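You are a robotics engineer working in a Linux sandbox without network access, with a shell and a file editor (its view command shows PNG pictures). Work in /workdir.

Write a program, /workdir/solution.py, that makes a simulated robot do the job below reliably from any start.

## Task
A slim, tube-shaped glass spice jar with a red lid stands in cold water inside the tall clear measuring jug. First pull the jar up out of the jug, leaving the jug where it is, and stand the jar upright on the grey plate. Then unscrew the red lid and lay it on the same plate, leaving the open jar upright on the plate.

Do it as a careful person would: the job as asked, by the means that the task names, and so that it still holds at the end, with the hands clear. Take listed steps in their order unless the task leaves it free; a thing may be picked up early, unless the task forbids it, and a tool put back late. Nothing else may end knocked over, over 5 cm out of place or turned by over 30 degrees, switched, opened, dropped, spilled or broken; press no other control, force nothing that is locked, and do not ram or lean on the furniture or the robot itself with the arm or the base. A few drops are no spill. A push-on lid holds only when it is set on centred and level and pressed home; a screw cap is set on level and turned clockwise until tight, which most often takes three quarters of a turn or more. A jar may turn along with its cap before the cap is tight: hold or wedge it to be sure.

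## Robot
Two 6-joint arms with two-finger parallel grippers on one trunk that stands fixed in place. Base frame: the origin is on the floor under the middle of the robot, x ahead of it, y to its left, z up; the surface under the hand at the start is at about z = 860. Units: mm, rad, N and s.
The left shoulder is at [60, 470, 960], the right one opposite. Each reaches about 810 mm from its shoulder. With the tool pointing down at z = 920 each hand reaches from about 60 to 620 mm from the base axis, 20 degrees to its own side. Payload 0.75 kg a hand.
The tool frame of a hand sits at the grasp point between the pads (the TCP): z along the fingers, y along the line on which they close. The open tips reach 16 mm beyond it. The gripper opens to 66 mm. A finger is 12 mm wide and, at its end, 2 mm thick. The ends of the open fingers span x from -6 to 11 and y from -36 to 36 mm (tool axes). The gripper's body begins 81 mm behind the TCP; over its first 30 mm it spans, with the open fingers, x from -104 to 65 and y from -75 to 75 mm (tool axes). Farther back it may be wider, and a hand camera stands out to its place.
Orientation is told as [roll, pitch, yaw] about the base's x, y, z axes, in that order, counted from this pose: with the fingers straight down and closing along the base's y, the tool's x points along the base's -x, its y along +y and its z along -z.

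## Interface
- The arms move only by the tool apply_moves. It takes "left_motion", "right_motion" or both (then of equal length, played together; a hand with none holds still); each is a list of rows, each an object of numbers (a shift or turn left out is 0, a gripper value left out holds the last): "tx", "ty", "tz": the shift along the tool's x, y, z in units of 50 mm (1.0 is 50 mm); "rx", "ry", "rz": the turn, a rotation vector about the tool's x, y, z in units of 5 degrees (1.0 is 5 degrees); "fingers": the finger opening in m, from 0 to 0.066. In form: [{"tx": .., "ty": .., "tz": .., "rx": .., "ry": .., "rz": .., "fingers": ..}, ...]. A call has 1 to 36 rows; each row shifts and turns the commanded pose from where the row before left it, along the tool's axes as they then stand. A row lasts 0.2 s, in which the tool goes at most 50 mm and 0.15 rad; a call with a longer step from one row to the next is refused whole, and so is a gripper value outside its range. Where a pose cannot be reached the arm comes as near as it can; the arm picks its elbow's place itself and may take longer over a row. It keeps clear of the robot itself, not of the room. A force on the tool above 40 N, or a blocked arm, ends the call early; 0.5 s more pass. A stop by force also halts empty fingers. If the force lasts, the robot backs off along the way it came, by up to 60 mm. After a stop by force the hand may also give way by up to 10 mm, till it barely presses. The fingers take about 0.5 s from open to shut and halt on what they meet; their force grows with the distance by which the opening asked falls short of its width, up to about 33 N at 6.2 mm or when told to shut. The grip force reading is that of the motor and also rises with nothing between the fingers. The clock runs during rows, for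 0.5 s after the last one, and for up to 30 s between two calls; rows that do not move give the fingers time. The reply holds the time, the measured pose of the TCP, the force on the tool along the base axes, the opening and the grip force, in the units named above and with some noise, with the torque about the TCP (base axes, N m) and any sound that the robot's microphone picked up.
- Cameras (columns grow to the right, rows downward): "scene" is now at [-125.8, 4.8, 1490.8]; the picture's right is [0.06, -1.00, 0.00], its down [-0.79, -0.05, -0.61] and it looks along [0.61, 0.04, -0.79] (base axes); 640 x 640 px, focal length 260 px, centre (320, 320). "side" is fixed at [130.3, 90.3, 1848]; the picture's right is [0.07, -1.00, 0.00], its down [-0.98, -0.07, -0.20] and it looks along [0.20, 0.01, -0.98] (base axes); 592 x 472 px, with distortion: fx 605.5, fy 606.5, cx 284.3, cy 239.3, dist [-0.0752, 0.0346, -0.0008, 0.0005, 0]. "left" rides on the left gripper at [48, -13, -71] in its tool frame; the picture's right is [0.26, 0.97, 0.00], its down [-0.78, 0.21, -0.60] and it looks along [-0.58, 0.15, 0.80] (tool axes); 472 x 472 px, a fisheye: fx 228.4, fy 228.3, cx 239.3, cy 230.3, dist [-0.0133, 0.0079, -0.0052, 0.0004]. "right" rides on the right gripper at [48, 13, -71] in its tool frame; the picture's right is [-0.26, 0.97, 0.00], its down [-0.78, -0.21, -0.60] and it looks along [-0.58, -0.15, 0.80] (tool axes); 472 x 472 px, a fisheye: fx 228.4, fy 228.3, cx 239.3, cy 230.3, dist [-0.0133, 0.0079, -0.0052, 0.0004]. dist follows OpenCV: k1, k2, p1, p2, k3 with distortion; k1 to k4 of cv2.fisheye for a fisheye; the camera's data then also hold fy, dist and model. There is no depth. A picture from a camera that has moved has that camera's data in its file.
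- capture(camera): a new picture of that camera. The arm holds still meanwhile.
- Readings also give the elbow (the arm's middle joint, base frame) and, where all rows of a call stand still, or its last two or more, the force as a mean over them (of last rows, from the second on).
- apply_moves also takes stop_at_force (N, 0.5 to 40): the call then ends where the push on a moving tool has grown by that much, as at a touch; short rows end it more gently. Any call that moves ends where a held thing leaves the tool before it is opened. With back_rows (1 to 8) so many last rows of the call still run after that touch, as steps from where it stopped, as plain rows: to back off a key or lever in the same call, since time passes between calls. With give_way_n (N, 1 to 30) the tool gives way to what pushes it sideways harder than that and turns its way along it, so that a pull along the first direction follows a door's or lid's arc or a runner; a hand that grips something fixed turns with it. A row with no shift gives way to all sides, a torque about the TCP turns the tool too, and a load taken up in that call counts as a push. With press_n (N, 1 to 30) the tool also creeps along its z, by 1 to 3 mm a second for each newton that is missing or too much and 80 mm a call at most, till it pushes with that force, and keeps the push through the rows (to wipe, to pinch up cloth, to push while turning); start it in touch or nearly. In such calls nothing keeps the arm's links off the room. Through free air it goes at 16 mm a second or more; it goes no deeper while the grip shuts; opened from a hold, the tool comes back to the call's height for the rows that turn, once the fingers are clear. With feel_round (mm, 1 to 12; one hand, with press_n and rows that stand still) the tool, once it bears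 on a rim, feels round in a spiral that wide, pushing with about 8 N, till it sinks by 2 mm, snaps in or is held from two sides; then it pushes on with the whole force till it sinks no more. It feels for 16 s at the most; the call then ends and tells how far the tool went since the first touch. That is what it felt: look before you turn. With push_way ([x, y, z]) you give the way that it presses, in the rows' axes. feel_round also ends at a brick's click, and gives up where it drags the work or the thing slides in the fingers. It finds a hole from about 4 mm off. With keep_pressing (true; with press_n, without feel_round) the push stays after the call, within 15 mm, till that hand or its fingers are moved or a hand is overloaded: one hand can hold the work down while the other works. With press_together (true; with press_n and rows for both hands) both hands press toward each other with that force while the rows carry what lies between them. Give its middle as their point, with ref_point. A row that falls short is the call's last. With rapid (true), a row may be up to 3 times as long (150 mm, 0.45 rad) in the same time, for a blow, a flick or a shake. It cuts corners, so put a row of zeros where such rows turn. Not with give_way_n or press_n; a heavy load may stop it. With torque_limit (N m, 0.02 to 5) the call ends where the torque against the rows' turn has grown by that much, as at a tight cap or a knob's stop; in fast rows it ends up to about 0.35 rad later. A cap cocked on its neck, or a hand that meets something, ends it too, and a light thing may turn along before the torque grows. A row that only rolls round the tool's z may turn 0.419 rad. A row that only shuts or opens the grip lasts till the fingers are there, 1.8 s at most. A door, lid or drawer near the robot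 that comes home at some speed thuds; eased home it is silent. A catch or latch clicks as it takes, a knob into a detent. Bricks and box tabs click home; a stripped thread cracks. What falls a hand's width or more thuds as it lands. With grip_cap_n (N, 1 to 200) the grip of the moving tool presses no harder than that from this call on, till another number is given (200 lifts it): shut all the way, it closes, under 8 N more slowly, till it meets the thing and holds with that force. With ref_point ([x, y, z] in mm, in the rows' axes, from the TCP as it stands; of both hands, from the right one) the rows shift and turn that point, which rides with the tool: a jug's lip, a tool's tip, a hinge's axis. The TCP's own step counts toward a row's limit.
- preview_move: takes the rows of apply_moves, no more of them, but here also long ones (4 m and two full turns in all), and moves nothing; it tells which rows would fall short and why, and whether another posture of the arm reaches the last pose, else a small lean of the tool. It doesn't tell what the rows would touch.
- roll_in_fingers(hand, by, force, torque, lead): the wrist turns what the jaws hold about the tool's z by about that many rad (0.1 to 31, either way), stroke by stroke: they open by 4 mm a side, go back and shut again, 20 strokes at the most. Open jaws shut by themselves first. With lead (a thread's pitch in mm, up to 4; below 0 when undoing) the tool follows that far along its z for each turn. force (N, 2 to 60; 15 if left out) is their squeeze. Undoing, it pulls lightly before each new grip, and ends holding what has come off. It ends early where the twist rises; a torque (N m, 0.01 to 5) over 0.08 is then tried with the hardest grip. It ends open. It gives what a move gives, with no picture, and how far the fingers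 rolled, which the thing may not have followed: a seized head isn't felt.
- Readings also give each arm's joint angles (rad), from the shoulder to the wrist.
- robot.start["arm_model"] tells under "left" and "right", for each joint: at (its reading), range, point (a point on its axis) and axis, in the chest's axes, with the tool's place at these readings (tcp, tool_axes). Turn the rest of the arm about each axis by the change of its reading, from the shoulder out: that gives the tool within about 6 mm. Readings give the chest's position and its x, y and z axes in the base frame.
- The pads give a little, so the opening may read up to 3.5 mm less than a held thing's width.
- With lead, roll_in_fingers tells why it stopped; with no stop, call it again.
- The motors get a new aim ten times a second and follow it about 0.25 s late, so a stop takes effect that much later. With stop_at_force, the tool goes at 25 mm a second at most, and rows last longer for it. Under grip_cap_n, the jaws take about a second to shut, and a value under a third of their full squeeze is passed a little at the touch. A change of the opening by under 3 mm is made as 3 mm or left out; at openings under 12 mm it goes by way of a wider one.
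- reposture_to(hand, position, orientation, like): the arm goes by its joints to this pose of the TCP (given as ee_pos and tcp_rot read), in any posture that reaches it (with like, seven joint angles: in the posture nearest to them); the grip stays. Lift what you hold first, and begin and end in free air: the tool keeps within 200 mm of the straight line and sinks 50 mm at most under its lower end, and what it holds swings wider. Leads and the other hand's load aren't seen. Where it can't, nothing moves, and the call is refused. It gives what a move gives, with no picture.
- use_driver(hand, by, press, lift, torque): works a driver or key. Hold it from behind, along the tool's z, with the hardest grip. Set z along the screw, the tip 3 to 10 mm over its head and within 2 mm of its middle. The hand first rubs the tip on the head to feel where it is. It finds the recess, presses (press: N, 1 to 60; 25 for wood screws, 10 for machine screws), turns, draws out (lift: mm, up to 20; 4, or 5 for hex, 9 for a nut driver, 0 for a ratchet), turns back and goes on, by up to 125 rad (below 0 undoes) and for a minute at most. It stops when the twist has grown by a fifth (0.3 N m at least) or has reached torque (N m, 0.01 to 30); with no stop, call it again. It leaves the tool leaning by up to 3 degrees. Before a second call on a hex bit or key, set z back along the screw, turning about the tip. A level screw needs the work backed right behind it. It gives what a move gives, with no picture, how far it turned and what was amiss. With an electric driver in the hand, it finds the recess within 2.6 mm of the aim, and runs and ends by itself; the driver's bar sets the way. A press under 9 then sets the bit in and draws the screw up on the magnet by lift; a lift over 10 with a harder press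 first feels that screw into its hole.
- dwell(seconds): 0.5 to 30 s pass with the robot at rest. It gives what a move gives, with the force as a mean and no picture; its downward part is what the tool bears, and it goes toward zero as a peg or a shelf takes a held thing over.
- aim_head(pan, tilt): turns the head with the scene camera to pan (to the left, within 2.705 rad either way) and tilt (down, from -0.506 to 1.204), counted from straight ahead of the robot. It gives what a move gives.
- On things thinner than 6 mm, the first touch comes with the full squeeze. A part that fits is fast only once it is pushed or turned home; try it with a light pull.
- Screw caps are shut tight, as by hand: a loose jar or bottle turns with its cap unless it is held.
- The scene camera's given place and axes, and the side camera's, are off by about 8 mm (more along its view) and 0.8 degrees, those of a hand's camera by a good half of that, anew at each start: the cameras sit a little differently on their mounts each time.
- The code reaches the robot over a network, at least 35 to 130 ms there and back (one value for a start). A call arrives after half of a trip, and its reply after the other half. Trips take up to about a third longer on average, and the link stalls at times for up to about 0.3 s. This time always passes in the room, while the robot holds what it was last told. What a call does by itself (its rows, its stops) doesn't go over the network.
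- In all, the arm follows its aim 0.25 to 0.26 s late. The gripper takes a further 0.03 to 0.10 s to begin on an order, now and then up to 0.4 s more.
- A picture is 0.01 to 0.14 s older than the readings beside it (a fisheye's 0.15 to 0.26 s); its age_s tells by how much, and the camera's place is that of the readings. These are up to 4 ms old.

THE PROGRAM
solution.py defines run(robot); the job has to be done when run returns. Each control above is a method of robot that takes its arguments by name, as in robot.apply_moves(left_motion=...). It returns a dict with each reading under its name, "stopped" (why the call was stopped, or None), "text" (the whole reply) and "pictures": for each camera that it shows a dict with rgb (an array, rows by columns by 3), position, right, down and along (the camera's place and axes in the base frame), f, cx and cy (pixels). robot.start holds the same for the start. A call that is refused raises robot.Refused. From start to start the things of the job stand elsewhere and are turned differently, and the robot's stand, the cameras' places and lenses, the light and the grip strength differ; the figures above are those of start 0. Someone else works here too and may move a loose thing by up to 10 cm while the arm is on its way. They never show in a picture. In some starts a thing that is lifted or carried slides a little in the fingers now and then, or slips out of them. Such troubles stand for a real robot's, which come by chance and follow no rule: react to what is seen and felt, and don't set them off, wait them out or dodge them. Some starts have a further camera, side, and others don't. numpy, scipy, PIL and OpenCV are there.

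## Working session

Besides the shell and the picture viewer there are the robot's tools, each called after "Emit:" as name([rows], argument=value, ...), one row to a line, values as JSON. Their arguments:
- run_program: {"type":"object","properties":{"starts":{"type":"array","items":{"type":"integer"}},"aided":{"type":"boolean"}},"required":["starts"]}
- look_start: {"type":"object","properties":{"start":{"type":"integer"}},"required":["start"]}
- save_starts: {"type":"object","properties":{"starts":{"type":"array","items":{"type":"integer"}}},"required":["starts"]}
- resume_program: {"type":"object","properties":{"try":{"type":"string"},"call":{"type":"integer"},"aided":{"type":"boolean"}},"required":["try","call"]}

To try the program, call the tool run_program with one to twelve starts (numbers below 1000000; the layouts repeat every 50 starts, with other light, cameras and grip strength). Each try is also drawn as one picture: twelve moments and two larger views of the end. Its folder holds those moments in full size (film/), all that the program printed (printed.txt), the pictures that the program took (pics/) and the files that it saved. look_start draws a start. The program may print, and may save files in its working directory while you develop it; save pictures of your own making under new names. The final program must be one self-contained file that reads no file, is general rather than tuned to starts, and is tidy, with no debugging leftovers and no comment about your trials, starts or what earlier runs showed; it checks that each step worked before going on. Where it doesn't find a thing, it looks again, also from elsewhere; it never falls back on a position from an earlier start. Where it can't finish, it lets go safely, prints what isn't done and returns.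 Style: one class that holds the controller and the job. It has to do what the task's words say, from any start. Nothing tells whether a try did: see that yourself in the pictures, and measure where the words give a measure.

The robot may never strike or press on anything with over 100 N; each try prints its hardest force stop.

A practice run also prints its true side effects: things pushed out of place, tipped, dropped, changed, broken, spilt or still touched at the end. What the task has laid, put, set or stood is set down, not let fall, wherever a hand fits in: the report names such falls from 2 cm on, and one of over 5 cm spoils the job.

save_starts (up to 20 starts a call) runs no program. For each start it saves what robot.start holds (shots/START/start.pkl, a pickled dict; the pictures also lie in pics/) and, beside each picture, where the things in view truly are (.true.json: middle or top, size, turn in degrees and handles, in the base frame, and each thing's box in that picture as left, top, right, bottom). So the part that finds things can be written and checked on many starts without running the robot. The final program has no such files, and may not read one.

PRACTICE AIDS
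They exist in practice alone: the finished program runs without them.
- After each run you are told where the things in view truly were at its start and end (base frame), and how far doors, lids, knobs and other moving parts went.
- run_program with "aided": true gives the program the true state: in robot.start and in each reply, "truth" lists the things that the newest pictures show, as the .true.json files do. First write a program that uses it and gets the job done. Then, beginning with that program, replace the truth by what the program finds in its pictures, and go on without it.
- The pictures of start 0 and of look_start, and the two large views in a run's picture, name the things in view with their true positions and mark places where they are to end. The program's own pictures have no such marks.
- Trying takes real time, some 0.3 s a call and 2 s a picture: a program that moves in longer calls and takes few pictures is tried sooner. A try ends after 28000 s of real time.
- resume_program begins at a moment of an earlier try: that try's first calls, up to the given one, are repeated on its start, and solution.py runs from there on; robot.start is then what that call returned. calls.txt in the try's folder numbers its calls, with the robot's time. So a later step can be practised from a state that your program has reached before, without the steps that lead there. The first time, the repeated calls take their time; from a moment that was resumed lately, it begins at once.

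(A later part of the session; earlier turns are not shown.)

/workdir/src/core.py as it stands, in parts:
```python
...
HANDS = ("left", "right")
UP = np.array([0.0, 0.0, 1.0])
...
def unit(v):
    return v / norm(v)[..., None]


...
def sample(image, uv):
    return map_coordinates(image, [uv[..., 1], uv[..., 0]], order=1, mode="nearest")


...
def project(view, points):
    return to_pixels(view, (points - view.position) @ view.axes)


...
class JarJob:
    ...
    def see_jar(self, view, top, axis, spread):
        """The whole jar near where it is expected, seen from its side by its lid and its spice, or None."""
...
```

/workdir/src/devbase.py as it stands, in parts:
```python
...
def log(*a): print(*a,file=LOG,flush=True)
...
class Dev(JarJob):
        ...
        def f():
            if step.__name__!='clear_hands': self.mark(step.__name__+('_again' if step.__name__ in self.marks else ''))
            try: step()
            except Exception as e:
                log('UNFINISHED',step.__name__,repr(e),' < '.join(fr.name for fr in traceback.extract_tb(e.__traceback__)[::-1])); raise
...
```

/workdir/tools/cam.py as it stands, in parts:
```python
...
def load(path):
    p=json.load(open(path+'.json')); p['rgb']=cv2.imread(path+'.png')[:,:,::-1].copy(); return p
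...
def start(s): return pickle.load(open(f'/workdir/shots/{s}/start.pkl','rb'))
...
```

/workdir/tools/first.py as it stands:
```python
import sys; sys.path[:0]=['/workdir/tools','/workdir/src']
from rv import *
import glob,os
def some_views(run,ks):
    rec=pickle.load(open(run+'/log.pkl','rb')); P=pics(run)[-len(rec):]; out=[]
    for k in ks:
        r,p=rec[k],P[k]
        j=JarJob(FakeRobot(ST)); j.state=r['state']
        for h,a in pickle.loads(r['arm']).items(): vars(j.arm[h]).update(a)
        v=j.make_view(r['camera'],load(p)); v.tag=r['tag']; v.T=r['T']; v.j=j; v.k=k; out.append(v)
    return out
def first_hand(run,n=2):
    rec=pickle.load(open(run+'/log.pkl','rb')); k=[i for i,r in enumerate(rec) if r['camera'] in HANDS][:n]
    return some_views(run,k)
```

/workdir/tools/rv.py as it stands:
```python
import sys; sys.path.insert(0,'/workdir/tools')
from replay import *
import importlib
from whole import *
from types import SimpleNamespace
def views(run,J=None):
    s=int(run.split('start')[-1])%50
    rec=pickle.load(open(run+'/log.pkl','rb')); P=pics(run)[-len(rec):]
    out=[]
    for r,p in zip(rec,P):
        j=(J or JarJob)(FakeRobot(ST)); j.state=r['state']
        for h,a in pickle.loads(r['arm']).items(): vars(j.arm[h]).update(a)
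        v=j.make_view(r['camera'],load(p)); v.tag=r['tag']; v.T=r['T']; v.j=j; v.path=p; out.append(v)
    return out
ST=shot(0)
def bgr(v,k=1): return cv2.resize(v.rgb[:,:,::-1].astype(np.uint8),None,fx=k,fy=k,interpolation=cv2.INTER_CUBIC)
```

```bash
cd /workdir && for s in 3 14 9; do echo "=== $s"; sed -n '/MARK topple/,$p' runs/031_start$s/log.txt | grep -v "     plate" | cut -c1-230 | head -60; done
```

```text
=== 3
== MARK topple call 72 t 112.7
   settle r [ 422.5 -191.2 1077. ] [-1.  -2.5  0.5] lead [ 0.9 -0.5  1.8]
  look #15 right lid [ 450 -191  961] t0 y173 | jar [ 450 -191  916] t0 y173
     red right [ 449.2 -184.7  970.9] [0. 0.] -> [ 450.5 -185.8  970.7] [-1.2 -4.4] 0.88
     red right [ 449.2 -184.7  970.9] [0. 0.] -> [ 450.5 -185.3  971.1] [ 0. -0.] 0.85
TOPPLE 2 175.06020706572397
   settle r [ 453.4 -183.2 1039.1] [ 1.1  0.2 -1.9] lead [-0.2 -0.7  3.7]
  look #16 right lid [ 450 -191  961] t0 y173 | jar [ 450 -191  916] t0 y173
     red right [ 449.7 -185.7  970.7] [0. 0.] -> [ 449.9 -185.7  969.4] [0. 0.] 0.90
   settle r [ 452.8 -183.6  991.4] [-0.6  1.7  0. ] lead [ 0.5 -2.3  3.7]
  look #17 right lid [ 450 -191  961] t0 y173 | jar [ 450 -191  916] t0 y173
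     red right [ 448.9 -188.2  968.6] [0. 0.] -> [ 448.8 -187.2  969.8] [0. 0.] 0.78
   ease r [ 451.7 -185.1  972.8] [ 0.2 -1.9 -2.9] lead [ 0.5 -2.3  3.7]
   grip right 124.7 [ 451.8 -187.2  969.7] z [ -0.7  -0.4 -57.3] F [-5.3, -4.0, -0.4] T [0.28, -0.28, -0.04] op 37.9 33.1 lid [ 451 -192  961] t1 y173 | jar [ 451 -192  916] t1 y173
   settle r [ 436.9 -198.1 1134.6] [1.4 0.4 0.6] lead [-1.  -2.7  3.1]
  look #18 right lid [ 439 -202 1125] t10 y172 | jar [ 445 -197 1081] t10 y172
     red right [ 435.  -198.9 1134.2] [-8.4 -6. ] -> [ 436.6 -199.3 1134.4] [-8.4 -6. ] 0.79
     red right [ 442.7 -196.7 1127.8] [-8.4 -6. ] -> [ 436.7 -199.3 1134.3] [-8.4 -6. ] 0.83
     red right [ 447.5 -192.2 1119. ] [-8.4 -6. ] -> [ 436.6 -199.2 1134.3] [-8.4 -6. ] 0.88
   settle r [ 392.6 -172.8 1009.4] [-1.1 -0.7  1.6] lead [ 0.2 -2.   1.5]
   before right 132.6 [ 391.5 -173.5 1011. ] z [ 26.6  -2.7 -50.7] F [1.6, 1.8, 3.1] T [0.21, -0.24, 0.11] op 37.9 32.7 lid [ 398 -180 1002] t29 y175 | jar [ 419 -181  963] t29 y175
   let go right 133.8 [ 391.1 -174.7 1009.4] z [ 26.5  -3.  -50.7] F [2.2, 3.6, 4.9] T [0.0, 0.16, -0.05] op 65.8 0.1 lid [ 336 -180  900] t82 y121 | jar [ 380 -183  894] t82 y121
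   rise right 133.8 [ 391.1 -174.7 1009.4] z [ 26.5  -3.  -50.7] F [2.2, 3.6, 4.9] T [0.0, 0.16, -0.05] op 65.8 0.1 lid [ 336 -180  900] t82 y121 | jar [ 380 -183  894] t82 y121
  look #19 scene lid [ 336 -181  900] t82 y118 | jar [ 380 -183  894] t82 y118
MADE lid [ 336 -181  900] t82 y118 | jar [ 380 -183  894] t82 y118 [437.0, -189.0, 870.0]
== MARK fallen call 88 t 139.5
== MARK stand_jar_again call 88 t 139.5
  look #20 scene lid [ 336 -181  900] t82 y118 | jar [ 380 -183  894] t82 y118
  look #21 scene lid [ 336 -181  900] t82 y118 | jar [ 380 -183  894] t82 y118
     red scene [ 296.2 -155.3  967.6] [0. 0.] -> [ 319.1 -158.7  941.3] [19.2 16.7] 1.00
     red scene [ 296.2 -155.3  967.6] [0. 0.] -> [ 294.6 -157.5  967.5] [0. 0.] 0.53
   settle r [ 281.7 -174.6 1077. ] [-0.7 -0.1  0.6] lead [ 0.9 -1.9  0.9]
  look #22 right lid [ 336 -181  900] t82 y118 | jar [ 380 -183  894] t82 y118
     red right [ 319.5 -177.3  970.5] [0. 0.] -> [ 323.5 -180.4  960.8] [-1.3 -8.7] 0.33
   rise right 143.1 [ 281.  -174.7 1077.6] z [  0.4   0.  -57.3] F [0.0, 1.8, 5.8] T [0.0, -0.05, 0.0] op 65.8 0.1 lid [ 336 -181  900] t82 y118 | jar [ 380 -183  894] t82 y118
  look #23 side lid [ 336 -181  900] t82 y118 | jar [ 380 -183  894] t82 y118
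     red side [ 355.4 -188.3  964.7] [0. 0.] -> [ 354.5 -188.5  960.4] [-10.7  -0.7] 0.47
     red side [ 638.9 -134.2  964.7] [0. 0.] -> [ 641.8 -132.8  966.2] [14.8 34.8] 0.55
     red side [ 646.3 -266.5  966.7] [0. 0.] -> [ 647.9 -268.6  971.9] [ 11.8 -17.8] 0.52
   settle l [ 342.7  217.6 1150. ] [-2.9  1.9 -0.9] lead [ 0.4 -1.9 -4.8]
  look #24 left lid [ 336 -181  900] t82 y118 | jar [ 380 -183  894] t82 y118
     red left [535.6 -16.3 967.6] [0. 0.] -> [530.8 -11.7 975.3] [23.5 -7.6] 0.77
     red left [ 614.9 -140.1  953.7] [0. 0.] -> [ 636.  -145.7  946.4] [30.1 -8.1] 0.42
     red left [535.6 -16.3 967.6] [0. 0.] -> [536.6 -18.2 967.5] [ 0. -0.] 0.57
   settle r [ 403.7 -144.2 1077. ] [2.7 1.5 0.8] lead [-1.8 -3.4  0.1]
  look #25 right lid [ 336 -181  900] t82 y118 | jar [ 380 -183  894] t82 y118
     red right [ 618.2 -124.   975.5] [0. 0.] -> [ 622.1 -124.3  979.1] [ 13.9 -18.9] 0.28
   rise right 157.2 [ 406.4 -142.7 1077.8] z [  0.1   0.1 -57.3] F [2.3, 2.7, 4.8] T [0.15, -0.29, 0.01] op 65.8 0.0 lid [ 336 -181  900] t82 y118 | jar [ 380 -183  894] t82 y118
   settle r [ 342.7 -217.6 1150. ] [-0.6 -2.6  0.1] lead [-1.2 -0.8  0. ]
  look #26 right lid [ 336 -181  900] t82 y118 | jar [ 380 -183  894] t82 y118
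     red right [ 325.4 -178.4  966.9] [0. 0.] -> [ 325.1 -179.9  957. ] [-10.1 -16. ] 0.28
     red right [ 711.2 -188.2  956.4] [0. 0.] -> [ 711.1 -190.1  955.7] [ 7.2 -3. ] 0.37
   settle l [ 341.8   37.3 1151.5] [-0.9  0.8  2.6] lead [ 1.3 -2.7 -7.4]
  look #27 left lid [ 336 -181  900] t82 y118 | jar [ 380 -183  894] t82 y118
     red left [ 324.2 -157.3  967.8] [0. 0.] -> [ 322.9 -156.8  970. ] [  1.  -19.5] 0.45
     red left [ 601.6 -218.7  959.6] [0. 0.] -> [ 581.6 -219.1  950.1] [-43.4   3.2] 0.22
   settle r [ 341.8  -37.3 1151.5] [-1.1  2.1 -3.5] lead [-0.1 -2.8  3.5]
  look #28 right lid [ 336 -181  900] t82 y118 | jar [ 380 -183  894] t82 y118
     red right [ 685.1 -167.7  972.8] [0. 0.] -> [ 672.3 -170.1  977.8] [26.7 11.5] 0.68
   settle l [ 432.4  127.8 1151.4] [3.2 2.3 0.4] lead [-1.9 -5.1 -7.8]
=== 14
== MARK topple call 75 t 108.6
   settle r [ 420.  -162.3 1077. ] [ 0.1  0.3 -1.5] lead [-1.3 -1.8  3.3]
  look #16 right lid [ 475 -130  961] t0 y156 | jar [ 475 -130  916] t0 y156
     red right [ 465.9 -133.6  972.5] [0. 0.] -> [ 469.7 -132.3  967.7] [8.1 1.7] 1.00
     red right [ 465.9 -133.6  972.5] [0. 0.] -> [ 466.5 -133.8  971.2] [ 0. -0.] 0.93
TOPPLE 0 12.60272063294885
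   settle r [ 430.1 -140.1 1011.2] [-1.1 -1.6  0.6] lead [-0.2 -0.2  2.7]
   rise right 118.9 [ 494.1 -126.5  965.1] z [  5.7   4.5 -56.8] F [-19.1, -14.7, -4.9] T [-0.13, 0.29, 0.02] op 0.0 26.2 lid [ 576 -106  907] t77 y110 | jar [ 533 -113  897] t77 y110
  look #17 scene lid [ 577 -109  907] t78 y112 | jar [ 534 -116  897] t78 y112
MADE lid [ 577 -109  907] t78 y112 | jar [ 534 -116  897] t78 y112 [460.0, -139.0, 870.0]
== MARK fallen call 84 t 125.4
== MARK stand_jar_again call 84 t 125.4
  look #18 scene lid [ 577 -109  907] t78 y112 | jar [ 534 -116  897] t78 y112
  look #19 scene lid [ 577 -109  907] t78 y112 | jar [ 534 -116  897] t78 y112
     red scene [ 448.3 -106.8  970.1] [0. 0.] -> [ 465.9 -110.   953.9] [39.  15.2] 0.50
     red scene [ 547.5 -100.1  965.6] [0. 0.] -> [ 567.2 -102.5  952.2] [35.8  1. ] 0.97
     red scene [ 553.2 -101.3  961.5] [0. 0.] -> [ 572.6 -103.2  947.4] [36.2  2. ] 0.98
     red scene [637.7 -60.  971.8] [0. 0.] -> [641.9 -72.  962.4] [32.9 11.9] 0.53
     red scene [ 553.2 -101.3  961.5] [0. 0.] -> [ 547.3 -102.5  961.5] [0. 0.] 0.73
   settle r [ 438.1 -184.8 1077. ] [-1.2  0.6  1.6] lead [ 1.  -0.8  1.1]
  look #20 right lid [ 577 -109  907] t78 y112 | jar [ 534 -116  897] t78 y112
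     red right [ 529.8 -131.3  956.4] [0. 0.] -> [ 542.4 -124.7  939.1] [ -0.5 -11.1] 0.40
   rise right 129.4 [ 436.9 -184.2 1078.6] z [  0.1   0.1 -57.3] F [4.3, 3.0, 7.3] T [-0.12, 0.37, -0.01] op 66.0 0.1 lid [ 577 -109  907] t78 y112 | jar [ 534 -116  897] t78 y112
  look #21 side lid [ 577 -109  907] t78 y112 | jar [ 534 -116  897] t78 y112
     red side [ 511.3 -114.5  966.4] [0. 0.] -> [ 514.1 -110.9  963.9] [16.8  7.1] 0.40
     red side [ 582.1 -101.9  967.2] [0. 0.] -> [ 582.  -103.4  962.9] [11.6 -3.9] 0.70
     red side [ 582.1 -101.9  967.2] [0. 0.] -> [ 579.3 -102.6  967.2] [ 0. -0.] 0.57
   settle r [ 446.6 -196.5 1077. ] [ 0.4  0.3 -2.4] lead [ 0.6 -1.1  3.5]
  look #22 right lid [ 577 -109  907] t78 y112 | jar [ 534 -116  897] t78 y112
     red right [ 527.3 -136.5  962.3] [0. 0.] -> [ 540.2 -127.2  944.3] [ -1.3 -10.8] 0.33
     red right [ 630.3 -173.3  970.8] [0. 0.] -> [ 615.4 -170.4  974.2] [30.3 22.7] 0.38
   rise right 139.2 [ 447.  -196.2 1074.6] z [ -0.3  -0.3 -57.3] F [-7.7, -4.3, -1.8] T [0.19, -0.14, 0.03] op 66.0 0.1 lid [ 577 -109  907] t78 y112 | jar [ 534 -116  897] t78 y112
   settle l [ 342.7  217.6 1150. ] [-1.   0.2  2. ] lead [-0.5 -0.5 -4.1]
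  look #23 left lid [ 577 -109  907] t78 y112 | jar [ 534 -116  897] t78 y112
     red left [550.8 -68.2 964.3] [0. 0.] -> [545.9 -68.2 963.2] [-21.2  -9.2] 0.50
   settle r [ 342.7 -217.6 1150. ] [ 1.7 -1.3  3.7] lead [-1.1  0.2 -0.2]
  look #24 right lid [ 577 -109  907] t78 y112 | jar [ 534 -116  897] t78 y112
     red right [ 432.  -153.4  961.9] [0. 0.] -> [ 432.3 -151.8  957. ] [-9.3 -0.5] 0.38
     red right [ 514.1 -136.1  962.2] [0. 0.] -> [ 523.5 -130.2  944.4] [-18.4 -14.9] 0.42
   settle l [ 341.8   37.3 1151.5] [ 1.8  0.5 -0.7] lead [-2.3 -1.  -3.4]
  look #25 left lid [ 577 -109  907] t78 y112 | jar [ 534 -116  897] t78 y112
     red left [545.  -90.8 963.9] [0. 0.] -> [537.  -92.2 963.4] [-21.7 -23. ] 0.57
   settle r [ 341.8  -37.3 1151.5] [-1.6  0.7 -4.2] lead [ 0.4 -0.4  4. ]
  look #26 right lid [ 577 -109  907] t78 y112 | jar [ 534 -116  897] t78 y112
     red right [ 504.3 -109.7  961.7] [0. 0.] -> [ 513.2 -111.3  945.7] [-21.5   7.1] 0.42
   settle l [ 432.4  127.8 1151.4] [-3.  -0.1  2.6] lead [ 0.8 -0.9 -6. ]
  look #27 left lid [ 577 -109  907] t78 y112 | jar [ 534 -116  897] t78 y112
   settle r [ 432.4 -127.8 1151.4] [-0.  -0.5 -2.5] lead [0.5 0.1 6.5]
  look #28 right lid [ 577 -109  907] t78 y112 | jar [ 534 -116  897] t78 y112
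     red right [ 522.4 -125.   962. ] [0. 0.] -> [ 533.5 -119.8  940.8] [-10.5  -6.5] 0.37
  look #29 scene lid [ 577 -109  907] t78 y112 | jar [ 534 -116  897] t78 y112
     red scene [ 467.4 -111.7  934.9] [-56.5  -7.1] -> [ 470.1 -114.7  930.7] [-56.6  -7.1] 1.00
   settle r [ 417.9 -159.8 1077. ] [-1.3  1.1  4.6] lead [ 1.8 -1.   1.9]
  look #30 right lid [ 577 -109  907] t78 y112 | jar [ 534 -116  897] t78 y112
     red right [ 574.1 -113.3  903.4] [56.6  8.4] -> [ 576.2 -110.9  901.6] [56.   8.9] 0.98
   settle r [ 544.4 -116.1  985.8] [ 1.4 -0.7 -3.8] lead [ 0.3 -0.3  5.6]
  look #31 right lid [ 577 -109  907] t78 y112 | jar [ 534 -116  897] t78 y112
     red right [ 580.2 -110.7  908.4] [55.7  8.4] -> [ 580.  -110.7  909.2] [55.3  8.3] 0.88
   settle r [ 548.7 -115.5  950.4] [ 0.7 -0.8  1.2] lead [-0.4  0.5  4.5]
  look #32 right lid [ 577 -109  907] t78 y112 | jar [ 534 -116  897] t78 y112
=== 9
== MARK topple call 73 t 103.5
   settle r [ 372.4 -114.1 1077. ] [-0.8 -0.4 -0.1] lead [ 1.1 -0.9  2.6]
  look #15 right lid [469 -30 961] t0 y177 | jar [469 -30 916] t0 y177
     red right [460.9 -33.9 974.2] [0. 0.] -> [466.8 -29.4 966.4] [ 3.8 -3.7] 0.98
     red right [460.9 -33.9 974.2] [0. 0.] -> [461.3 -33.2 973.2] [0. 0.] 0.90
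TOPPLE 2 -166.25367343826542
   settle r [ 463.4  -30.9 1042.8] [ 0.1 -0.  -0.4] lead [ 1.  -0.8  3. ]
  look #16 right lid [469 -30 961] t0 y177 | jar [469 -30 916] t0 y177
     red right [462.9 -31.2 974.9] [0. 0.] -> [464.1 -30.  971.6] [ 0. -0.] 0.93
   settle r [466.4 -27.6 995. ] [-1.3  0.4 -2.2] [-0.2  0.6  0.6] lead [ 2.5 -1.8  4.5]
  look #17 right lid [469 -30 961] t0 y177 | jar [469 -30 916] t0 y177
     red right [466.4 -32.2 972. ] [0. 0.] -> [466.8 -31.5 970.8] [ 0. -0.] 0.92
   ease r [469.  -29.1 975.2] [-0.  -1.1  0.4] lead [ 2.5 -1.8  4.5]
   grip right 119.4 [469.7 -30.2 975.1] z [ 15.3  16.4 -52.7] F [8.6, 10.6, 11.5] T [-0.43, 0.34, 0.01] op 37.8 33.3 lid [468 -30 961] t0 y177 | jar [469 -30 916] t0 y177
   STOP 84 stopped in row 5 (right hand): the held thing left the tool; the commanded pose is now the measured one
TOPPLE FAIL stopped in row 5 (right hand): the held thing left the tool; the commanded pose is now the measured one
   rise right 126.5 [ 468.8  -33.9 1004.8] z [ 15.   16.3 -52.9] F [4.7, 6.5, 2.8] T [-0.04, 0.19, 0.01] op 46.1 0.1 lid [466 -29 961] t0 y178 | jar [466 -29 916] t0 y178
== MARK fallen call 91 t 132.8
== MARK stand_jar_again call 91 t 132.8
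  look #18 scene lid [466 -29 961] t0 y178 | jar [466 -29 916] t0 y178
  look #19 scene lid [466 -29 961] t0 y178 | jar [466 -29 916] t0 y178
     red scene [469.2 -38.8 968.9] [0. 0.] -> [462.3 -40.8 971.7] [-5.2 -3.7] 1.00
     red scene [469.2 -38.8 968.9] [0. 0.] -> [466.4 -40.4 968.9] [-0. -0.] 1.00
   settle r [ 385.5 -126.  1077. ] [-1.4 -0.1 10.8] [-0.4  0.2  1.2] lead [  1.8  -0.1 -12. ]
  look #20 right lid [466 -29 961] t0 y178 | jar [466 -29 916] t0 y178
     red right [462.3 -29.8 968.8] [0. 0.] -> [462.3 -28.1 969.1] [-0.8 -0.1] 1.00
     red right [462.3 -29.8 968.8] [0. 0.] -> [462.6 -27.9 968.9] [-0. -0.] 1.00
   settle r [ 464.8  -25.6 1038.6] [ 0.4 -0.9 -0.5] lead [  1.4   0.8 -11.5]
  look #21 right lid [466 -29 961] t0 y178 | jar [466 -29 916] t0 y178
     red right [462.1 -27.1 969. ] [0. 0.] -> [461.6 -29.  971.1] [ 0. -0.] 0.93
   settle r [463.8 -26.5 994.5] [0.8 2.6 1.3] [-0.4 -0.6 -3.4] [0.3 0.4 1.4] lead [  0.7  -1.5 -10.9]
  look #22 right lid [466 -29 961] t0 y178 | jar [466 -29 916] t0 y178
     red right [463.9 -31.1 971.5] [0. 0.] -> [463.8 -30.4 970.7] [ 0. -0.] 0.90
   ease r [466.1 -28.  975.1] [ 0.4  0.1 -0.6] lead [  0.7  -1.5 -10.9]
   grip right 154.3 [466.6 -28.1 974. ] z [ 14.7  16.  -53. ] F [6.2, 6.7, 8.2] T [-0.37, 0.23, -0.01] op 37.8 32.8 lid [465 -29 961] t1 y178 | jar [465 -29 916] t1 y178
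   STOP 106 stopped in row 11 (right hand): the held thing left the tool; the commanded pose is now the measured one
UNFINISHED stand_jar Unfinished('stopped in row 11 (right hand): the held thing left the tool; the commanded pose is now the measured one') play < play < settle < settle < lift < pick_up < fetch_jar < stand_jar < f
   rise right 162.0 [ 457.6  -40.1 1063.4] z [ 18.1  19.8 -50.6] F [-15.7, -17.6, -8.5] T [0.21, -0.28, -0.03] op 45.8 0.0 lid [451 -31 961] t0 y179 | jar [451 -31 916] t0 y179
== MARK stand_jar_again call 113 t 168.3
  look #23 scene lid [451 -31 961] t0 y179 | jar [451 -31 916] t0 y179
  look #24 scene lid [451 -31 961] t0 y179 | jar [451 -31 916] t0 y179
     red scene [453.4 -42.7 968.5] [0. 0.] -> [446.7 -41.3 972.1] [-4.7  0.9] 1.00
     red scene [ 696.5 -255.8  972.1] [0. 0.] -> [ 689.8 -254.9  968.6] [-34.   -0.1] 0.67
     red scene [453.4 -42.7 968.5] [0. 0.] -> [451.4 -41.7 968.5] [-0.  0.] 1.00
   settle r [ 379.5 -120.4 1092.2] [-0.9  1.4  3.7] lead [ 0.9 -1.4 -3.7]
  look #25 right lid [451 -31 961] t0 y179 | jar [451 -31 916] t0 y179
     red right [445.8 -29.8 968.4] [0. 0.] -> [444.9 -29.6 972.1] [3.2 2.4] 1.00
     red right [445.8 -29.8 968.4] [0. 0.] -> [446.1 -28.2 968.9] [ 0. -0.] 1.00
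   settle r [ 448.3  -25.8 1038.4] [ 0.5  0.1 -0.4] lead [ 0.4 -1.5 -3.3]
  look #26 right lid [451 -31 961] t0 y179 | jar [451 -31 916] t0 y179
     red right [447.4 -28.6 969.3] [0. 0.] -> [446.1 -30.5 971.3] [ 0. -0.] 0.92
   settle r [448.3 -28.  994.7] [ 0.4  0.2 -1.2] lead [-0.  -1.7 -2.1]
  look #27 right lid [451 -31 961] t0 y179 | jar [451 -31 916] t0 y179
     red right [448.4 -32.6 971.7] [0. 0.] -> [448.8 -32.5 969. ] [ 0. -0.] 0.88
   ease r [451.1 -30.  973.4] [-0.3 -0.   0.1] lead [-0.  -1.7 -2.1]
   grip right 182.2 [451.3 -30.4 973.1] z [ 14.3  16.  -53.1] F [-9.5, -8.6, 0.2] T [0.07, -0.11, 0.04] op 37.8 33.2 lid [450 -30 961] t1 y179 | jar [450 -31 916] t1 y179
   settle r [ 436.4  -47.1 1138.4] [-1.6  0.2 -3.1] lead [ 1.6 -2.   1. ]
  look #28 right lid [ 436  -45 1123] t12 y178 | jar [ 442  -38 1079] t12 y178
     red right [ 434.4  -48.8 1132.3] [-7.6 -8.7] -> [ 432.8  -48.9 1133.8] [-7.6 -8.7] 0.93
     red right [ 437.1  -43.4 1126.1] [-7.6 -8.7] -> [ 432.8  -48.9 1133.8] [-7.6 -8.7] 0.95
```

```bash
cd /workdir && for s in 3 14 16 26 35; do echo "=== $s"; grep "TOPPLE\|MADE" runs/031_start$s/log.txt;  sed -n '/MARK fallen/,$p' runs/031_start$s/log.txt | grep -v "     plate" | grep -v "\[0\. 0\.\] ->" | tail -38 | grep -v "look" | cut -c1-210 ; done
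```

```text
=== 3
TOPPLE 2 175.06020706572397
MADE lid [ 336 -181  900] t82 y118 | jar [ 380 -183  894] t82 y118 [437.0, -189.0, 870.0]
   settle r [ 342.7 -217.6 1150. ] [-0.6 -2.6  0.1] lead [-1.2 -0.8  0. ]
   settle l [ 341.8   37.3 1151.5] [-0.9  0.8  2.6] lead [ 1.3 -2.7 -7.4]
   settle r [ 341.8  -37.3 1151.5] [-1.1  2.1 -3.5] lead [-0.1 -2.8  3.5]
   settle l [ 432.4  127.8 1151.4] [3.2 2.3 0.4] lead [-1.9 -5.1 -7.8]
   settle r [ 432.4 -127.8 1151.4] [-0.9 -1.2 -2.2] lead [ 0.8 -1.6  5.7]
     red scene [ 356.9 -178.   867.5] [-57.3   1.6] -> [ 352.  -176.7  868.3] [-57.3   1.6] 0.80
   settle r [ 336.9 -191.8 1077. ] [1.9 0.7 7.2] lead [-1.1 -2.3 -1.5]
     red right [ 429.9 -181.7  894. ] [56.7 -8.1] -> [ 431.4 -180.   892.4] [56.3 -8.1] 0.95
   settle r [ 399.6 -175.4  976.1] [-1.4 -0.1 -3.3] lead [ 0.2 -2.2  1.9]
     red right [ 425.8 -181.   896.9] [56.8 -5.5] -> [ 426.1 -181.   894.4] [57. -5.] 0.92
   settle r [ 393.9 -178.1  940.3] [0.3 0.2 0.3] lead [-0.  -2.4  1.5]
     red right [ 425.1 -181.7  895.4] [57.  -5.3] -> [ 425.4 -182.5  893. ] [57.  -5.1] 0.88
   ease r [ 393.1 -179.6  895.2] [-1.  -2.1  1.3] [-1.6 -2.5 -4. ] [ 0.1 -1.3 -5.9] lead [2.6 2.2 0.3]
   grip right 213.4 [ 393.3 -180.5  889.2] z [ -0.8  -0.6 -57.3] F [-10.6, -9.1, 0.3] T [-0.1, -0.06, 0.03] op 38.9 32.6 lid [ 336 -180  900] t82 y119 | jar [ 380 -183  894] t82 y119
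   settle r [ 393.3 -180.5 1031.5] [ 2.8  1.4 -1.9] lead [-0.2  0.8  2.2]
     red right [ 339.3 -254.1 1071.4] [2.1 2.3] -> [ 341.7 -253.2 1072.1] [3.3 4.2] 0.71
   settle r [ 315.  -134.6  985.7] [-1.9 -3.9 -5.8] lead [1.9 3.9 5.8]
     red right [ 313.3 -139.2 1011.7] [3.8 3.1] -> [ 313.8 -138.3 1011.1] [4.7 4.5] 0.73
   settle r [ 443.9 -191.2  977.1] [-1.3  2.8 -3.3] [ 0.4 -0.2  0.5] lead [2.8 1.4 8.6]
   before right 245.7 [ 445.9 -190.3  944.7] z [46.3 33.7 -2.5] F [3.5, 3.1, -4.8] T [0.29, -0.42, 0.03] op 38.9 32.8 lid [ 440 -195  879] t169 y52 | jar [ 446 -189  922] t169 y52
   let go right 246.9 [ 445.8 -190.3  943.2] z [46.3 33.7 -2.9] F [3.6, 2.7, -3.9] T [0.21, -0.2, -0.03] op 66.0 0.0 lid [ 438 -196  875] t180 y52 | jar [ 439 -196  920] t180 y52
   down right 15/17.8/6 12/16.0/6 9/11.5/6 6/8.1/6 3/5.8/6 0/5.4/8 -3/5.4/10
   settle r [ 424.2 -191.1 1077. ] [ 0.9  1.3 -2.7] lead [-0.9 -1.3  2.7]
== MARK end call 166 t 258.6
=== 14
TOPPLE 0 12.60272063294885
MADE lid [ 577 -109  907] t78 y112 | jar [ 534 -116  897] t78 y112 [460.0, -139.0, 870.0]
   rise right 129.4 [ 436.9 -184.2 1078.6] z [  0.1   0.1 -57.3] F [4.3, 3.0, 7.3] T [-0.12, 0.37, -0.01] op 66.0 0.1 lid [ 577 -109  907] t78 y112 | jar [ 534 -116  897] t78 y112
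   settle r [ 446.6 -196.5 1077. ] [ 0.4  0.3 -2.4] lead [ 0.6 -1.1  3.5]
   rise right 139.2 [ 447.  -196.2 1074.6] z [ -0.3  -0.3 -57.3] F [-7.7, -4.3, -1.8] T [0.19, -0.14, 0.03] op 66.0 0.1 lid [ 577 -109  907] t78 y112 | jar [ 534 -116  897] t78 y112
   settle l [ 342.7  217.6 1150. ] [-1.   0.2  2. ] lead [-0.5 -0.5 -4.1]
   settle r [ 342.7 -217.6 1150. ] [ 1.7 -1.3  3.7] lead [-1.1  0.2 -0.2]
   settle l [ 341.8   37.3 1151.5] [ 1.8  0.5 -0.7] lead [-2.3 -1.  -3.4]
   settle r [ 341.8  -37.3 1151.5] [-1.6  0.7 -4.2] lead [ 0.4 -0.4  4. ]
   settle l [ 432.4  127.8 1151.4] [-3.  -0.1  2.6] lead [ 0.8 -0.9 -6. ]
   settle r [ 432.4 -127.8 1151.4] [-0.  -0.5 -2.5] lead [0.5 0.1 6.5]
     red scene [ 467.4 -111.7  934.9] [-56.5  -7.1] -> [ 470.1 -114.7  930.7] [-56.6  -7.1] 1.00
   settle r [ 417.9 -159.8 1077. ] [-1.3  1.1  4.6] lead [ 1.8 -1.   1.9]
     red right [ 574.1 -113.3  903.4] [56.6  8.4] -> [ 576.2 -110.9  901.6] [56.   8.9] 0.98
   settle r [ 544.4 -116.1  985.8] [ 1.4 -0.7 -3.8] lead [ 0.3 -0.3  5.6]
     red right [ 580.2 -110.7  908.4] [55.7  8.4] -> [ 580.  -110.7  909.2] [55.3  8.3] 0.88
   settle r [ 548.7 -115.5  950.4] [ 0.7 -0.8  1.2] lead [-0.4  0.5  4.5]
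     red right [ 580.1 -112.9  910. ] [55.4  7.5] -> [ 581.4 -112.7  909.3] [55.4  7.4] 0.83
   ease r [ 550.1 -117.   905.2] [-3.2 -1.4 -3. ] [-0.6  0.4 -4.8] lead [2.8 1.9 4.5]
   grip right 201.4 [ 550.  -116.4  900.3] z [ 11.4   8.2 -55.6] F [-20.4, -14.4, 1.1] T [0.14, -0.33, -0.05] op 40.0 33.6 lid [ 577 -107  907] t78 y113 | jar [ 534 -115  897] t78 y113
   settle r [ 545.3 -120.3 1062.5] [ 1.3  2.7 -7.2] lead [ 1.5 -0.7 11.7]
UNFINISHED stand_jar Refused('it found no way there; nothing moved') _answer < call < call < call < swing < turn_upright < stand_jar < f
== MARK stand_jar_again call 135 t 213.8
UNFINISHED stand_jar Refused('it found no way there; nothing moved') _answer < call < call < call < swing < turn_upright < stand_jar < f
== MARK stand_jar_again call 139 t 218.2
UNFINISHED stand_jar Refused('it found no way there; nothing moved') _answer < call < call < call < swing < turn_upright < stand_jar < f
== MARK end call 143 t 222.6
=== 16
TOPPLE 0 -68.57509518178846
MADE lid [ 445 -198  898] t83 y-148 | jar [ 418 -164  893] t83 y-148 [373.0, -119.0, 870.0]
   settle l [ 341.8   37.3 1151.5] [ 1.6 -0.1 -0.7] lead [-1.6 -1.3 -3.9]
   settle r [ 341.8  -37.3 1151.5] [-1.6 -0.3 -3. ] lead [-0.1  0.   3.8]
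   settle l [ 432.4  127.8 1151.4] [-1.3  2.4  3.9] lead [-0.2 -3.7 -7.8]
   settle r [ 432.4 -127.8 1151.4] [-0.4  0.3 -0.1] lead [ 0.4 -0.2  3.9]
     red scene [ 449.2 -200.8  906.9] [ 37.1 -43.5] -> [ 453.2 -202.7  898. ] [ 37.1 -43.5] 1.00
   settle r [ 435.5 -214.7 1077. ] [ 0.8 -0.4 -0.9] lead [-0.5  0.1  4.8]
     red right [ 454.  -217.6  886.2] [ 37.3 -43.5] -> [ 454.6 -217.8  891. ] [ 37.2 -43.3] 0.95
   settle r [ 433.6 -193.3  975.8] [-1.5 -0.6  1.7] lead [1.1 0.7 3.1]
     red right [ 452.1 -213.2  897.5] [ 36.6 -43.9] -> [ 452.  -213.1  896.7] [ 36.6 -43.6] 0.93
   settle r [ 431.4 -188.5  940.5] [0.6 1.1 1.1] lead [ 0.4 -0.4  2. ]
     red right [ 452.4 -209.5  899.7] [ 36.7 -43.6] -> [ 452.3 -209.9  899.5] [ 36.5 -43.4] 0.75
   ease r [ 431.7 -185.4  897.4] [ 0.4 -2.6 -1.8] [ 0.  -2.7 -2.9] [ 0.5 -1.5 -3. ] lead [-0.  5.  2.]
   MOVED side plate [372.0, -120.0, 870.0] [370.0, -119.0, 870.0] 7.0
   grip right 181.2 [ 431.8 -186.   893.7] z [ -0.4  -0.2 -57.3] F [-1.8, -4.9, 3.8] T [0.09, 0.15, -0.08] op 40.0 32.4 lid [ 442 -198  898] t83 y-148 | jar [ 415 -163  893] t83 y-148
   settle r [ 431.8 -186.  1041.9] [ 0.6  5.8 -3.2] lead [-0.6 -0.8  5.2]
     red right [ 297.4 -207.1 1069.5] [2.6 3.5] -> [ 298.6 -208.2 1070. ] [3.  2.1] 0.78
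   settle r [264.4 -92.2 982.2] [-2.  -3.5 -7.5] [-0.1  0.8  1.7] lead [2.2 2.8 5.8]
     red right [ 263.2  -93.6 1012.4] [ 0.2 -0.6] -> [ 263.9  -92.6 1012.8] [-0.2 -0.8] 0.90
   settle r [ 363.6 -106.6  976. ] [-1. -0. -2.] lead [3.2 2.8 7.8]
   before right 214.5 [ 366.8 -104.8  935.5] z [36.6 43.6 -6.7] F [1.2, 0.1, -4.3] T [0.32, -0.32, 0.15] op 40.0 33.5 lid [ 372 -120  961] t4 y-84 | jar [ 374 -117  917] t4 y-84
   let go right 215.6 [ 366.7 -105.   934.6] z [36.6 43.5 -6.9] F [1.9, -0.4, -2.9] T [0.25, -0.27, 0.09] op 66.0 0.1 lid [ 376 -114  961] t0 y-84 | jar [ 376 -114  916] t0 y-84
   down right 6/8.4/6 3/4.4/6 0/1.8/6 -3/-0.4/6 -6/-2.2/7 -9/-2.3/8 -12/-2.4/10
   settle r [ 361.1 -136.1 1077. ] [-0.4  1.1 -2.3] lead [ 0.4 -1.1  2.3]
== MARK end call 158 t 227.4
=== 26
TOPPLE 1 -6.713781682323433
MADE lid [467 103 898] t84 y-61 | jar [431  77 893] t84 y-61 [378.0, 46.0, 870.0]
   settle l [ 341.8   37.3 1151.5] [ 0.3  0.  -1.5] lead [ 0.3 -1.  -2.9]
   settle r [ 341.8  -37.3 1151.5] [-0.8 -0.3 -1.8] lead [ 2.2 -1.  -1.9]
   settle l [ 432.4  127.8 1151.4] [-0.4 -0.4  1.2] lead [ 0.8 -0.6 -4.1]
   settle r [ 432.4 -127.8 1151.4] [-1.6 -0.   2. ] lead [ 3.8 -0.9 -3.9]
     red scene [454.7 101.5 914.2] [47.4 32.1] -> [466.2 102.2 899.1] [47.4 32. ] 1.00
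   settle l [ 411.   152.1 1077. ] [ 1.7 -0.6  0.8] lead [-0.9 -0.  -4.9]
     red left [477.6 110.1 895.4] [48.9 29.5] -> [478.2 109.4 893.8] [48.9 29.5] 0.95
   settle l [450.5  92.7 979.2] [ 0.4 -0.3 -0.1] lead [-1.3  0.3 -4.9]
     red left [476.9 107.3 897.9] [48.7 29.8] -> [476.7 107.9 900.4] [48.1 29.7] 0.78
   settle l [449.5  91.1 943. ] [ 0.6 -0.3 -0.1] lead [-1.9  0.7 -4.7]
     red left [475.6 106.9 900.6] [47.8 30.3] -> [474.5 107.5 900.9] [47.5 30.2] 0.77
   ease l [447.7  90.5 897.5] [-0.8  0.7 -0.3] lead [-1.9  0.7 -4.7]
   grip left 153.8 [446.4  91.6 895.9] z [  2.7   7.  -56.8] F [-9.3, 10.6, 0.6] T [-0.21, -0.02, -0.07] op 41.2 33.5 lid [465 105 898] t84 y-61 | jar [429  80 893] t84 y-61
   settle l [ 443.9   94.7 1048.2] [-1.1  1.  -1.3] lead [-0.8 -0.3 -3.4]
     red left [ 266.   182.  1072.4] [ 1.1 -2.5] -> [ 267.1  181.1 1072.3] [ 2.5 -4.4] 0.87
   settle l [249.1  30.4 986.6] [-0.3  3.9 -7.9] [-0.2  0.6  0.4] lead [ 0.5 -4.5  7.5]
     red left [ 250.1   27.7 1019.2] [ 1.6 -2.4] -> [ 250.    28.3 1018.9] [ 1.2 -2.2] 0.78
   settle l [367.7  38.7 976.3] [-0.7 -1.4 -1.7] lead [ 1.2 -3.1  9.2]
   before left 189.8 [368.3  35.8 933. ] z [ 33.1 -46.6  -4. ] F [-0.7, 1.0, -2.6] T [-0.38, -0.34, 0.02] op 41.2 33.0 lid [378  40 961] t3 y172 | jar [376  40 917] t3 y172
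   let go left 190.9 [368.   35.8 930.5] z [ 33.  -46.6  -4.7] F [-0.5, -3.3, -1.1] T [-0.27, -0.15, 0.09] op 65.9 0.1 lid [373  39 961] t0 y172 | jar [373  39 916] t0 y172
   down left 3/6.5/6 0/3.7/6 -3/0.6/6 -6/-2.4/6 -9/-5.2/6 -12/-5.3/8 -15/-5.4/11
   MOVED side plate [378.0, 46.0, 870.0] [371.0, 52.0, 870.0] -18.0
   settle l [ 338.5   87.  1077. ] [ 0.8  0.8 -3.9] lead [-0.8 -0.8  3.9]
== MARK end call 141 t 203.1
=== 35
TOPPLE 2 -16.552998369171775
MADE lid [ 455 -289  899] t82 y-144 | jar [ 414 -272  894] t83 y-144 [365.0, -250.0, 870.0]
   settle l [ 341.8   37.3 1151.5] [ 0.9  0.7 -0.4] lead [-1.1 -3.5 -6. ]
   settle r [ 341.8  -37.3 1151.5] [-3.9  0.6 -0.1] lead [ 2.8 -0.9  1.6]
   settle l [ 432.4  127.8 1151.4] [-2.1 -0.3  0.2] lead [ 1.  -3.3 -6.2]
   settle r [ 432.4 -127.8 1151.4] [ 1.8 -0.2 -2.5] lead [ 1.  -0.6  4.1]
     red scene [ 375.  -247.1  900.1] [-52.6  22.6] -> [ 371.7 -246.4  899.2] [-52.6  22.6] 0.92
   settle r [ 354.3 -258.9 1092. ] [2.2 1.  4.2] lead [-1.2 -1.6 -0.1]
     red right [ 479.9 -300.3  898.5] [ 53.7 -20. ] -> [ 479.7 -299.8  901.1] [ 53.6 -19.9] 0.95
   settle r [ 449.4 -288.6  986.9] [-0.8 -0.3 -1.2] lead [-0.4 -1.3  1. ]
     red right [ 468.9 -296.9  890.2] [ 53.5 -20.5] -> [ 469.  -296.7  893.2] [ 53.4 -20.3] 0.90
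   settle r [ 438.8 -285.2  938.4] [-0.7 -0.4 -0.6] lead [ 0.4 -0.9  1.6]
     red right [ 468.  -291.3  893.6] [ 53.9 -19.1] -> [ 467.  -291.5  897.2] [ 53.6 -19.1] 0.82
   ease r [ 436.8 -280.7  896. ] [-0.4 -1.9  0.9] [-1.6 -0.7 -2. ] lead [0.7 1.  0.7]
   grip right 240.7 [ 435.3 -281.2  893.6] z [ -0.6  -0.3 -57.3] F [0.0, -0.1, 4.0] T [-0.19, 0.29, 0.03] op 39.8 33.1 lid [ 452 -293  900] t82 y-150 | jar [ 412 -274  893] t82 y-150
   settle r [ 435.3 -281.2 1041.5] [1.2 2.2 0.1] lead [-0.5 -1.2  0.6]
     red right [ 350.3 -266.7 1071. ] [ 3.9 -0.1] -> [ 348.1 -268.2 1070.4] [ 2.6 -0.8] 0.83
   settle r [ 328.7 -277.1 1105.5] [-2.1 -2.2 -8.9] [-0.5  1.7 -0.7] lead [2.5 0.5 9.5]
   settle r [ 259.3 -192.8  985.3] [-0.6 -2.2  1.4] lead [3.1 2.8 8.2]
     red right [ 257.2 -195.3 1017.1] [-1.  1.] -> [ 257.4 -196.3 1016.5] [-1.7 -0.8] 0.78
   settle r [ 347.8 -229.4  979.8] [-0.2  0.8 -0.6] lead [3.3 2.  8.8]
   before right 276.6 [ 350.2 -226.9  945.1] z [43.9 35.8 -8.9] F [4.1, 3.3, -10.8] T [0.23, -0.36, 0.02] op 39.8 33.1 lid [ 368 -253  961] t2 y-137 | jar [ 368 -252  917] t2 y-137
   let go right 277.7 [ 350.1 -226.9  944.6] z [43.8 35.8 -9.1] F [4.4, 2.1, -10.1] T [0.16, -0.32, 0.1] op 66.0 0.1 lid [ 367 -250  961] t0 y-137 | jar [ 367 -250  916] t0 y-137
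   down right 9/15.3/9 6/12.5/8 3/9.1/8 0/6.4/8 -3/3.5/8 -6/3.2/11 -9/3.4/13
   settle r [ 354.3 -259.  1092. ] [1.  1.1 0.1] lead [-1.  -1.1 -0.1]
== MARK end call 193 t 287.9
```

```bash
cd /workdir && cat > tools/fallen.py <<'E'
import sys; sys.path[:0]=['/workdir/tools','/workdir/src']
from first import *
def fallen_views(run):
    rec=pickle.load(open(run+'/log.pkl','rb')); ks=[]
    for k,r in enumerate(rec):
        T=r['T']
        if 'saffron jar' in T and 60<T['saffron jar']['tilt']<120 and T['saffron jar']['centre'][2]<910: ks.append(k)
    V=some_views(run,ks)
    for v in V:
        l=np.array(v.T['lid']['centre']); c=np.array(v.T['saffron jar']['centre']); v.axis=unit(l-c); v.top=l+9*v.axis
    return V
E
python3 - <<'E'
import sys; sys.path[:0]=['/workdir/tools','/workdir/src']
from fallen import *
rows=[]
for run in ['031_start3','031_start14','031_start16','031_start26','031_start35']:
    V=fallen_views('runs/'+run); sel=[v for v in V if v.camera=='scene'][-1:]+[v for v in V if v.camera in HANDS][-3:]
    ims=[]
    for v in sel:
        d=np.arange(-20,125,0.4); w=np.arange(-35,35,0.4); a=unit(np.cross(v.axis,UP))
        P=v.top-d[None,:,None]*v.axis+w[:,None,None]*a
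        uv=project(v,P); im=np.stack([sample(v.rgb[...,k],uv) for k in (2,1,0)],-1).astype(np.uint8); ims.append(im)
    rows.append(np.hstack(ims))
cv2.imwrite('out/m.png',np.vstack(rows))
E
```

```text
(no output)
```

View /workdir/out/m.png

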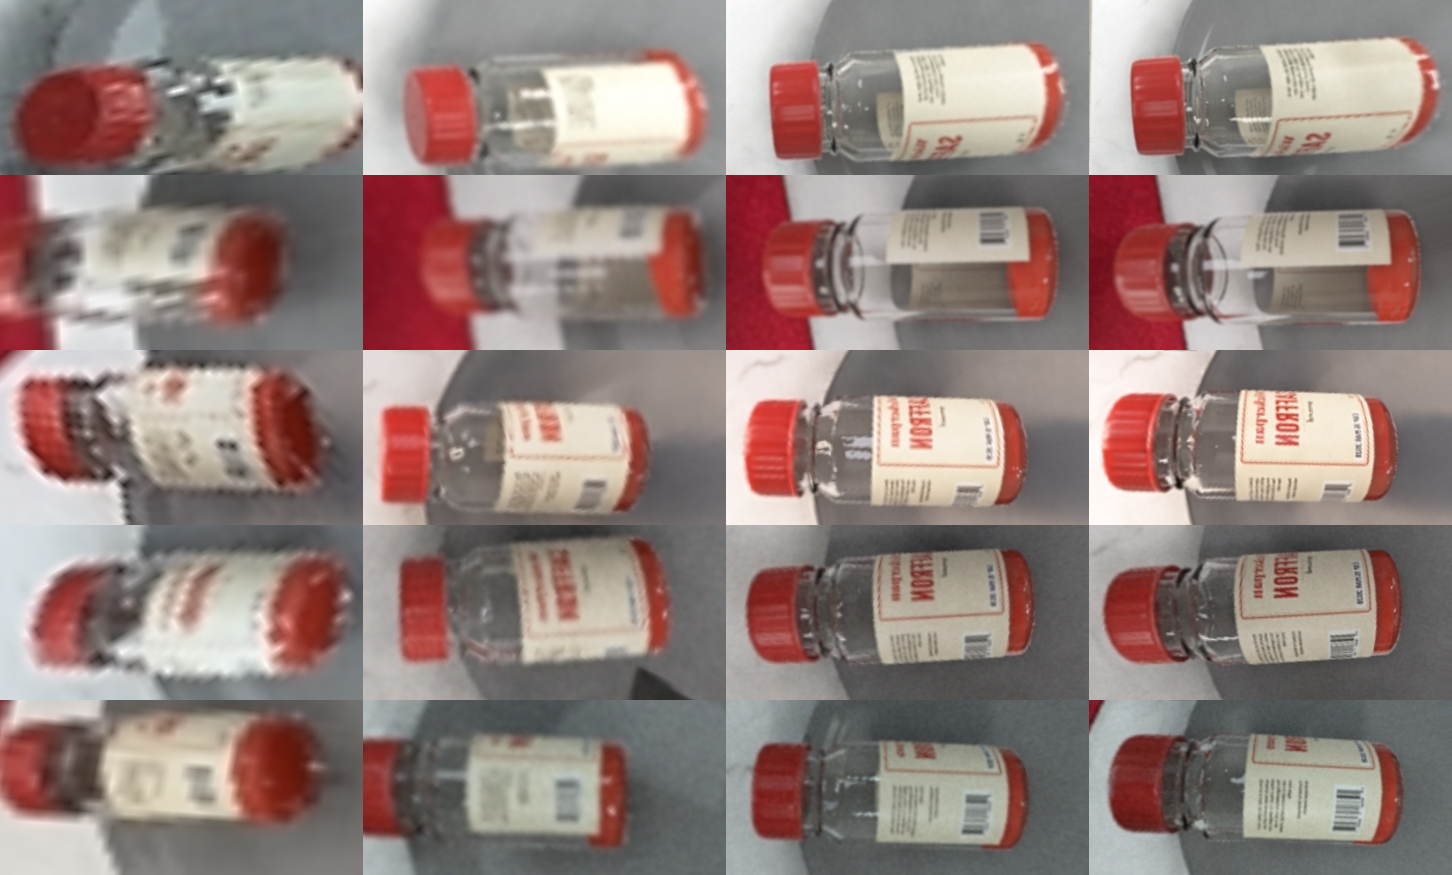

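```bash
cd /workdir && python3 - <<'E'
import sys; sys.path[:0]=['/workdir/tools','/workdir/src']
from fallen import *
np.set_printoptions(suppress=True,precision=2)
for run in ['031_start3','031_start14','031_start16','031_start26','031_start35','030_start12237']:
    V=fallen_views('runs/'+run)[:30]; out=[]
    for v in V:
        s=v.j.see_jar(v,v.top,v.axis,25.)
        if not s: continue
        top,axis=s; f=[]
        for d in (np.arange(0,19,2.),np.arange(85,104,2.)):
            a=unit(np.cross(axis,top-v.position)); P=top-d[None,:,None]*axis+np.linspace(-16,16,9)[:,None,None]*a
            uv=project(v,P); r,g,b=(sample(v.rgb[...,k],uv) for k in range(3)); w=sample(v.red,uv)**2
            f.append((w*(g-b)).sum()/(w*(r-g)).sum())
        out.append(f'{v.camera[0]}{f[1]-f[0]:.2f}')
    print(run,*out)
E
```

```text
031_start3 s2.30 s0.94 s1.46 r0.37 s0.11 r0.11 r0.17 l0.17 l0.13 rnan s2.17 r0.23 r0.22 r0.58
031_start14 s0.10 s0.10 s0.09 r0.10 s0.09 r0.10 l0.12 r0.10 l0.11 r0.10 l0.11 r0.10 s0.10 r0.10 r0.09 r0.09
031_start16 s0.08 s0.08 s0.08 s0.19 r0.12 r0.10 l0.03 r0.08 l0.05 r0.09 s0.07 r0.12 r0.09 r0.09
031_start26 s0.09 s0.10 s0.10 l0.10 l0.09 r0.08 l0.09 r0.08 s0.09 l0.10 l0.09 l0.08
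031_start35 s0.05 s0.06 s0.05 r0.09 s0.11 r0.10 r0.10 s0.05 s0.06 r0.10 s0.11 r0.11 l0.08 l0.08 s0.05 r0.10 r0.11 r0.10
030_start12237 s0.11 s0.09 r0.09 l0.11 r0.10 l0.03 r0.09 s0.11 s0.09 r0.09 l0.12 r0.10 l0.09 r0.08 s0.11 s0.09 r0.09 l0.12 r0.10 l0.08 r0.09<stdin>:13: RuntimeWarning: invalid value encountered in scalar divide
```

```bash
cd /workdir && python3 - <<'E'
import pickle
s=pickle.load(open('shots/0/start.pkl','rb'))
print(s['arm_model']['right']['range'])
E
grep -h "settle r" runs/0[23]*_start39/log.txt | head -20; cat tools/fk.py | head -60; tail -22 runs/031_start14/calls.txt | cut -c1-250
```

```text
[[-3.05433, 3.05433], [-1.81514, 1.22173], [0.0, 0.0], [0.03491, 3.10669], [-3.05433, 3.05433], [-1.8326, 2.19911], [-3.05433, 3.05433]]
   settle r [ 181.9  -16.7 1039.6] [-3.4 -3.2 -7.3] [ 0.8 -0.2 -0.2] lead [2.5 3.4 7.4]
   settle r [ 191.2   14.6 1016.3] [-0.5 -0.3 -1.2] lead [3.  3.7 8.7]
   settle r [ 267.1 -263.8  961.4] [-0.6 -0.2  3.4] lead [3.6 3.9 5.2]
   settle r [ 395.3 -337.3  958.1] [-1.   1.9 -0.7] lead [4.6 2.  6. ]
   settle r [ 363.  -348.4 1077. ] [0.4 0.1 0.8] lead [-0.4 -0.1 -0.8]
import sys; sys.path.insert(0,'/workdir/tools')
import numpy as np, pickle
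from scipy.spatial.transform import Rotation as Ro
from scipy.spatial import cKDTree
from scipy.optimize import least_squares
from clear import hand as boxes
S=pickle.load(open('/workdir/shots/39/start.pkl','rb'))
def fk(h,q):
    m=S['arm_model'][h]; R=np.eye(3); t=np.zeros(3)
    for k in range(7):
        a=np.array(m['axis'][k],float)
        if not a.any(): continue
        p=np.array(m['point'][k]); r=Ro.from_rotvec(a/np.linalg.norm(a)*(q[k]-m['at'][k])).as_matrix()
        t=t+R@(p-r@p); R=R@r
    return R@m['tcp']+t+[0,0,960], R@np.array(m['tool_axes']).T
def ik(h,p,A,q0):
    def f(x):
        q=np.insert(x,2,0); P,R=fk(h,q); return np.r_[(P-p)/100,Ro.from_matrix(R@A.T).as_rotvec()]
    return np.insert(least_squares(f,np.delete(q0,2)).x,2,0)
def gap(pa,oa,pb,ob):
    A=boxes(oa);B=boxes(ob); best=(1e9,)
    for kb,b in B.items():
        t=cKDTree(b@pb[1].T+pb[0])
        for ka,a in A.items():
            d=t.query(a[::3]@pa[1].T+pa[0])[0].min()
            if d<best[0]: best=(round(d),ka,kb)
    return best
122 189.0 s capture
123 191.4 s apply_moves
124 194.2 s apply_moves
125 194.3 s capture
126 196.7 s apply_moves
127 196.8 s capture
128 198.8 s apply_moves
129 199.6 s apply_moves
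130 201.4 s apply_moves
131 206.6 s apply_moves
132 210.2 s apply_moves
133 211.9 s dwell
134 212.8 s apply_moves
135 213.8 s apply_moves
136 214.6 s apply_moves
137 216.3 s dwell
138 217.2 s apply_moves
139 218.2 s apply_moves
140 219.0 s apply_moves
141 220.7 s dwell
142 221.5 s apply_moves
143 222.6 s apply_moves
```

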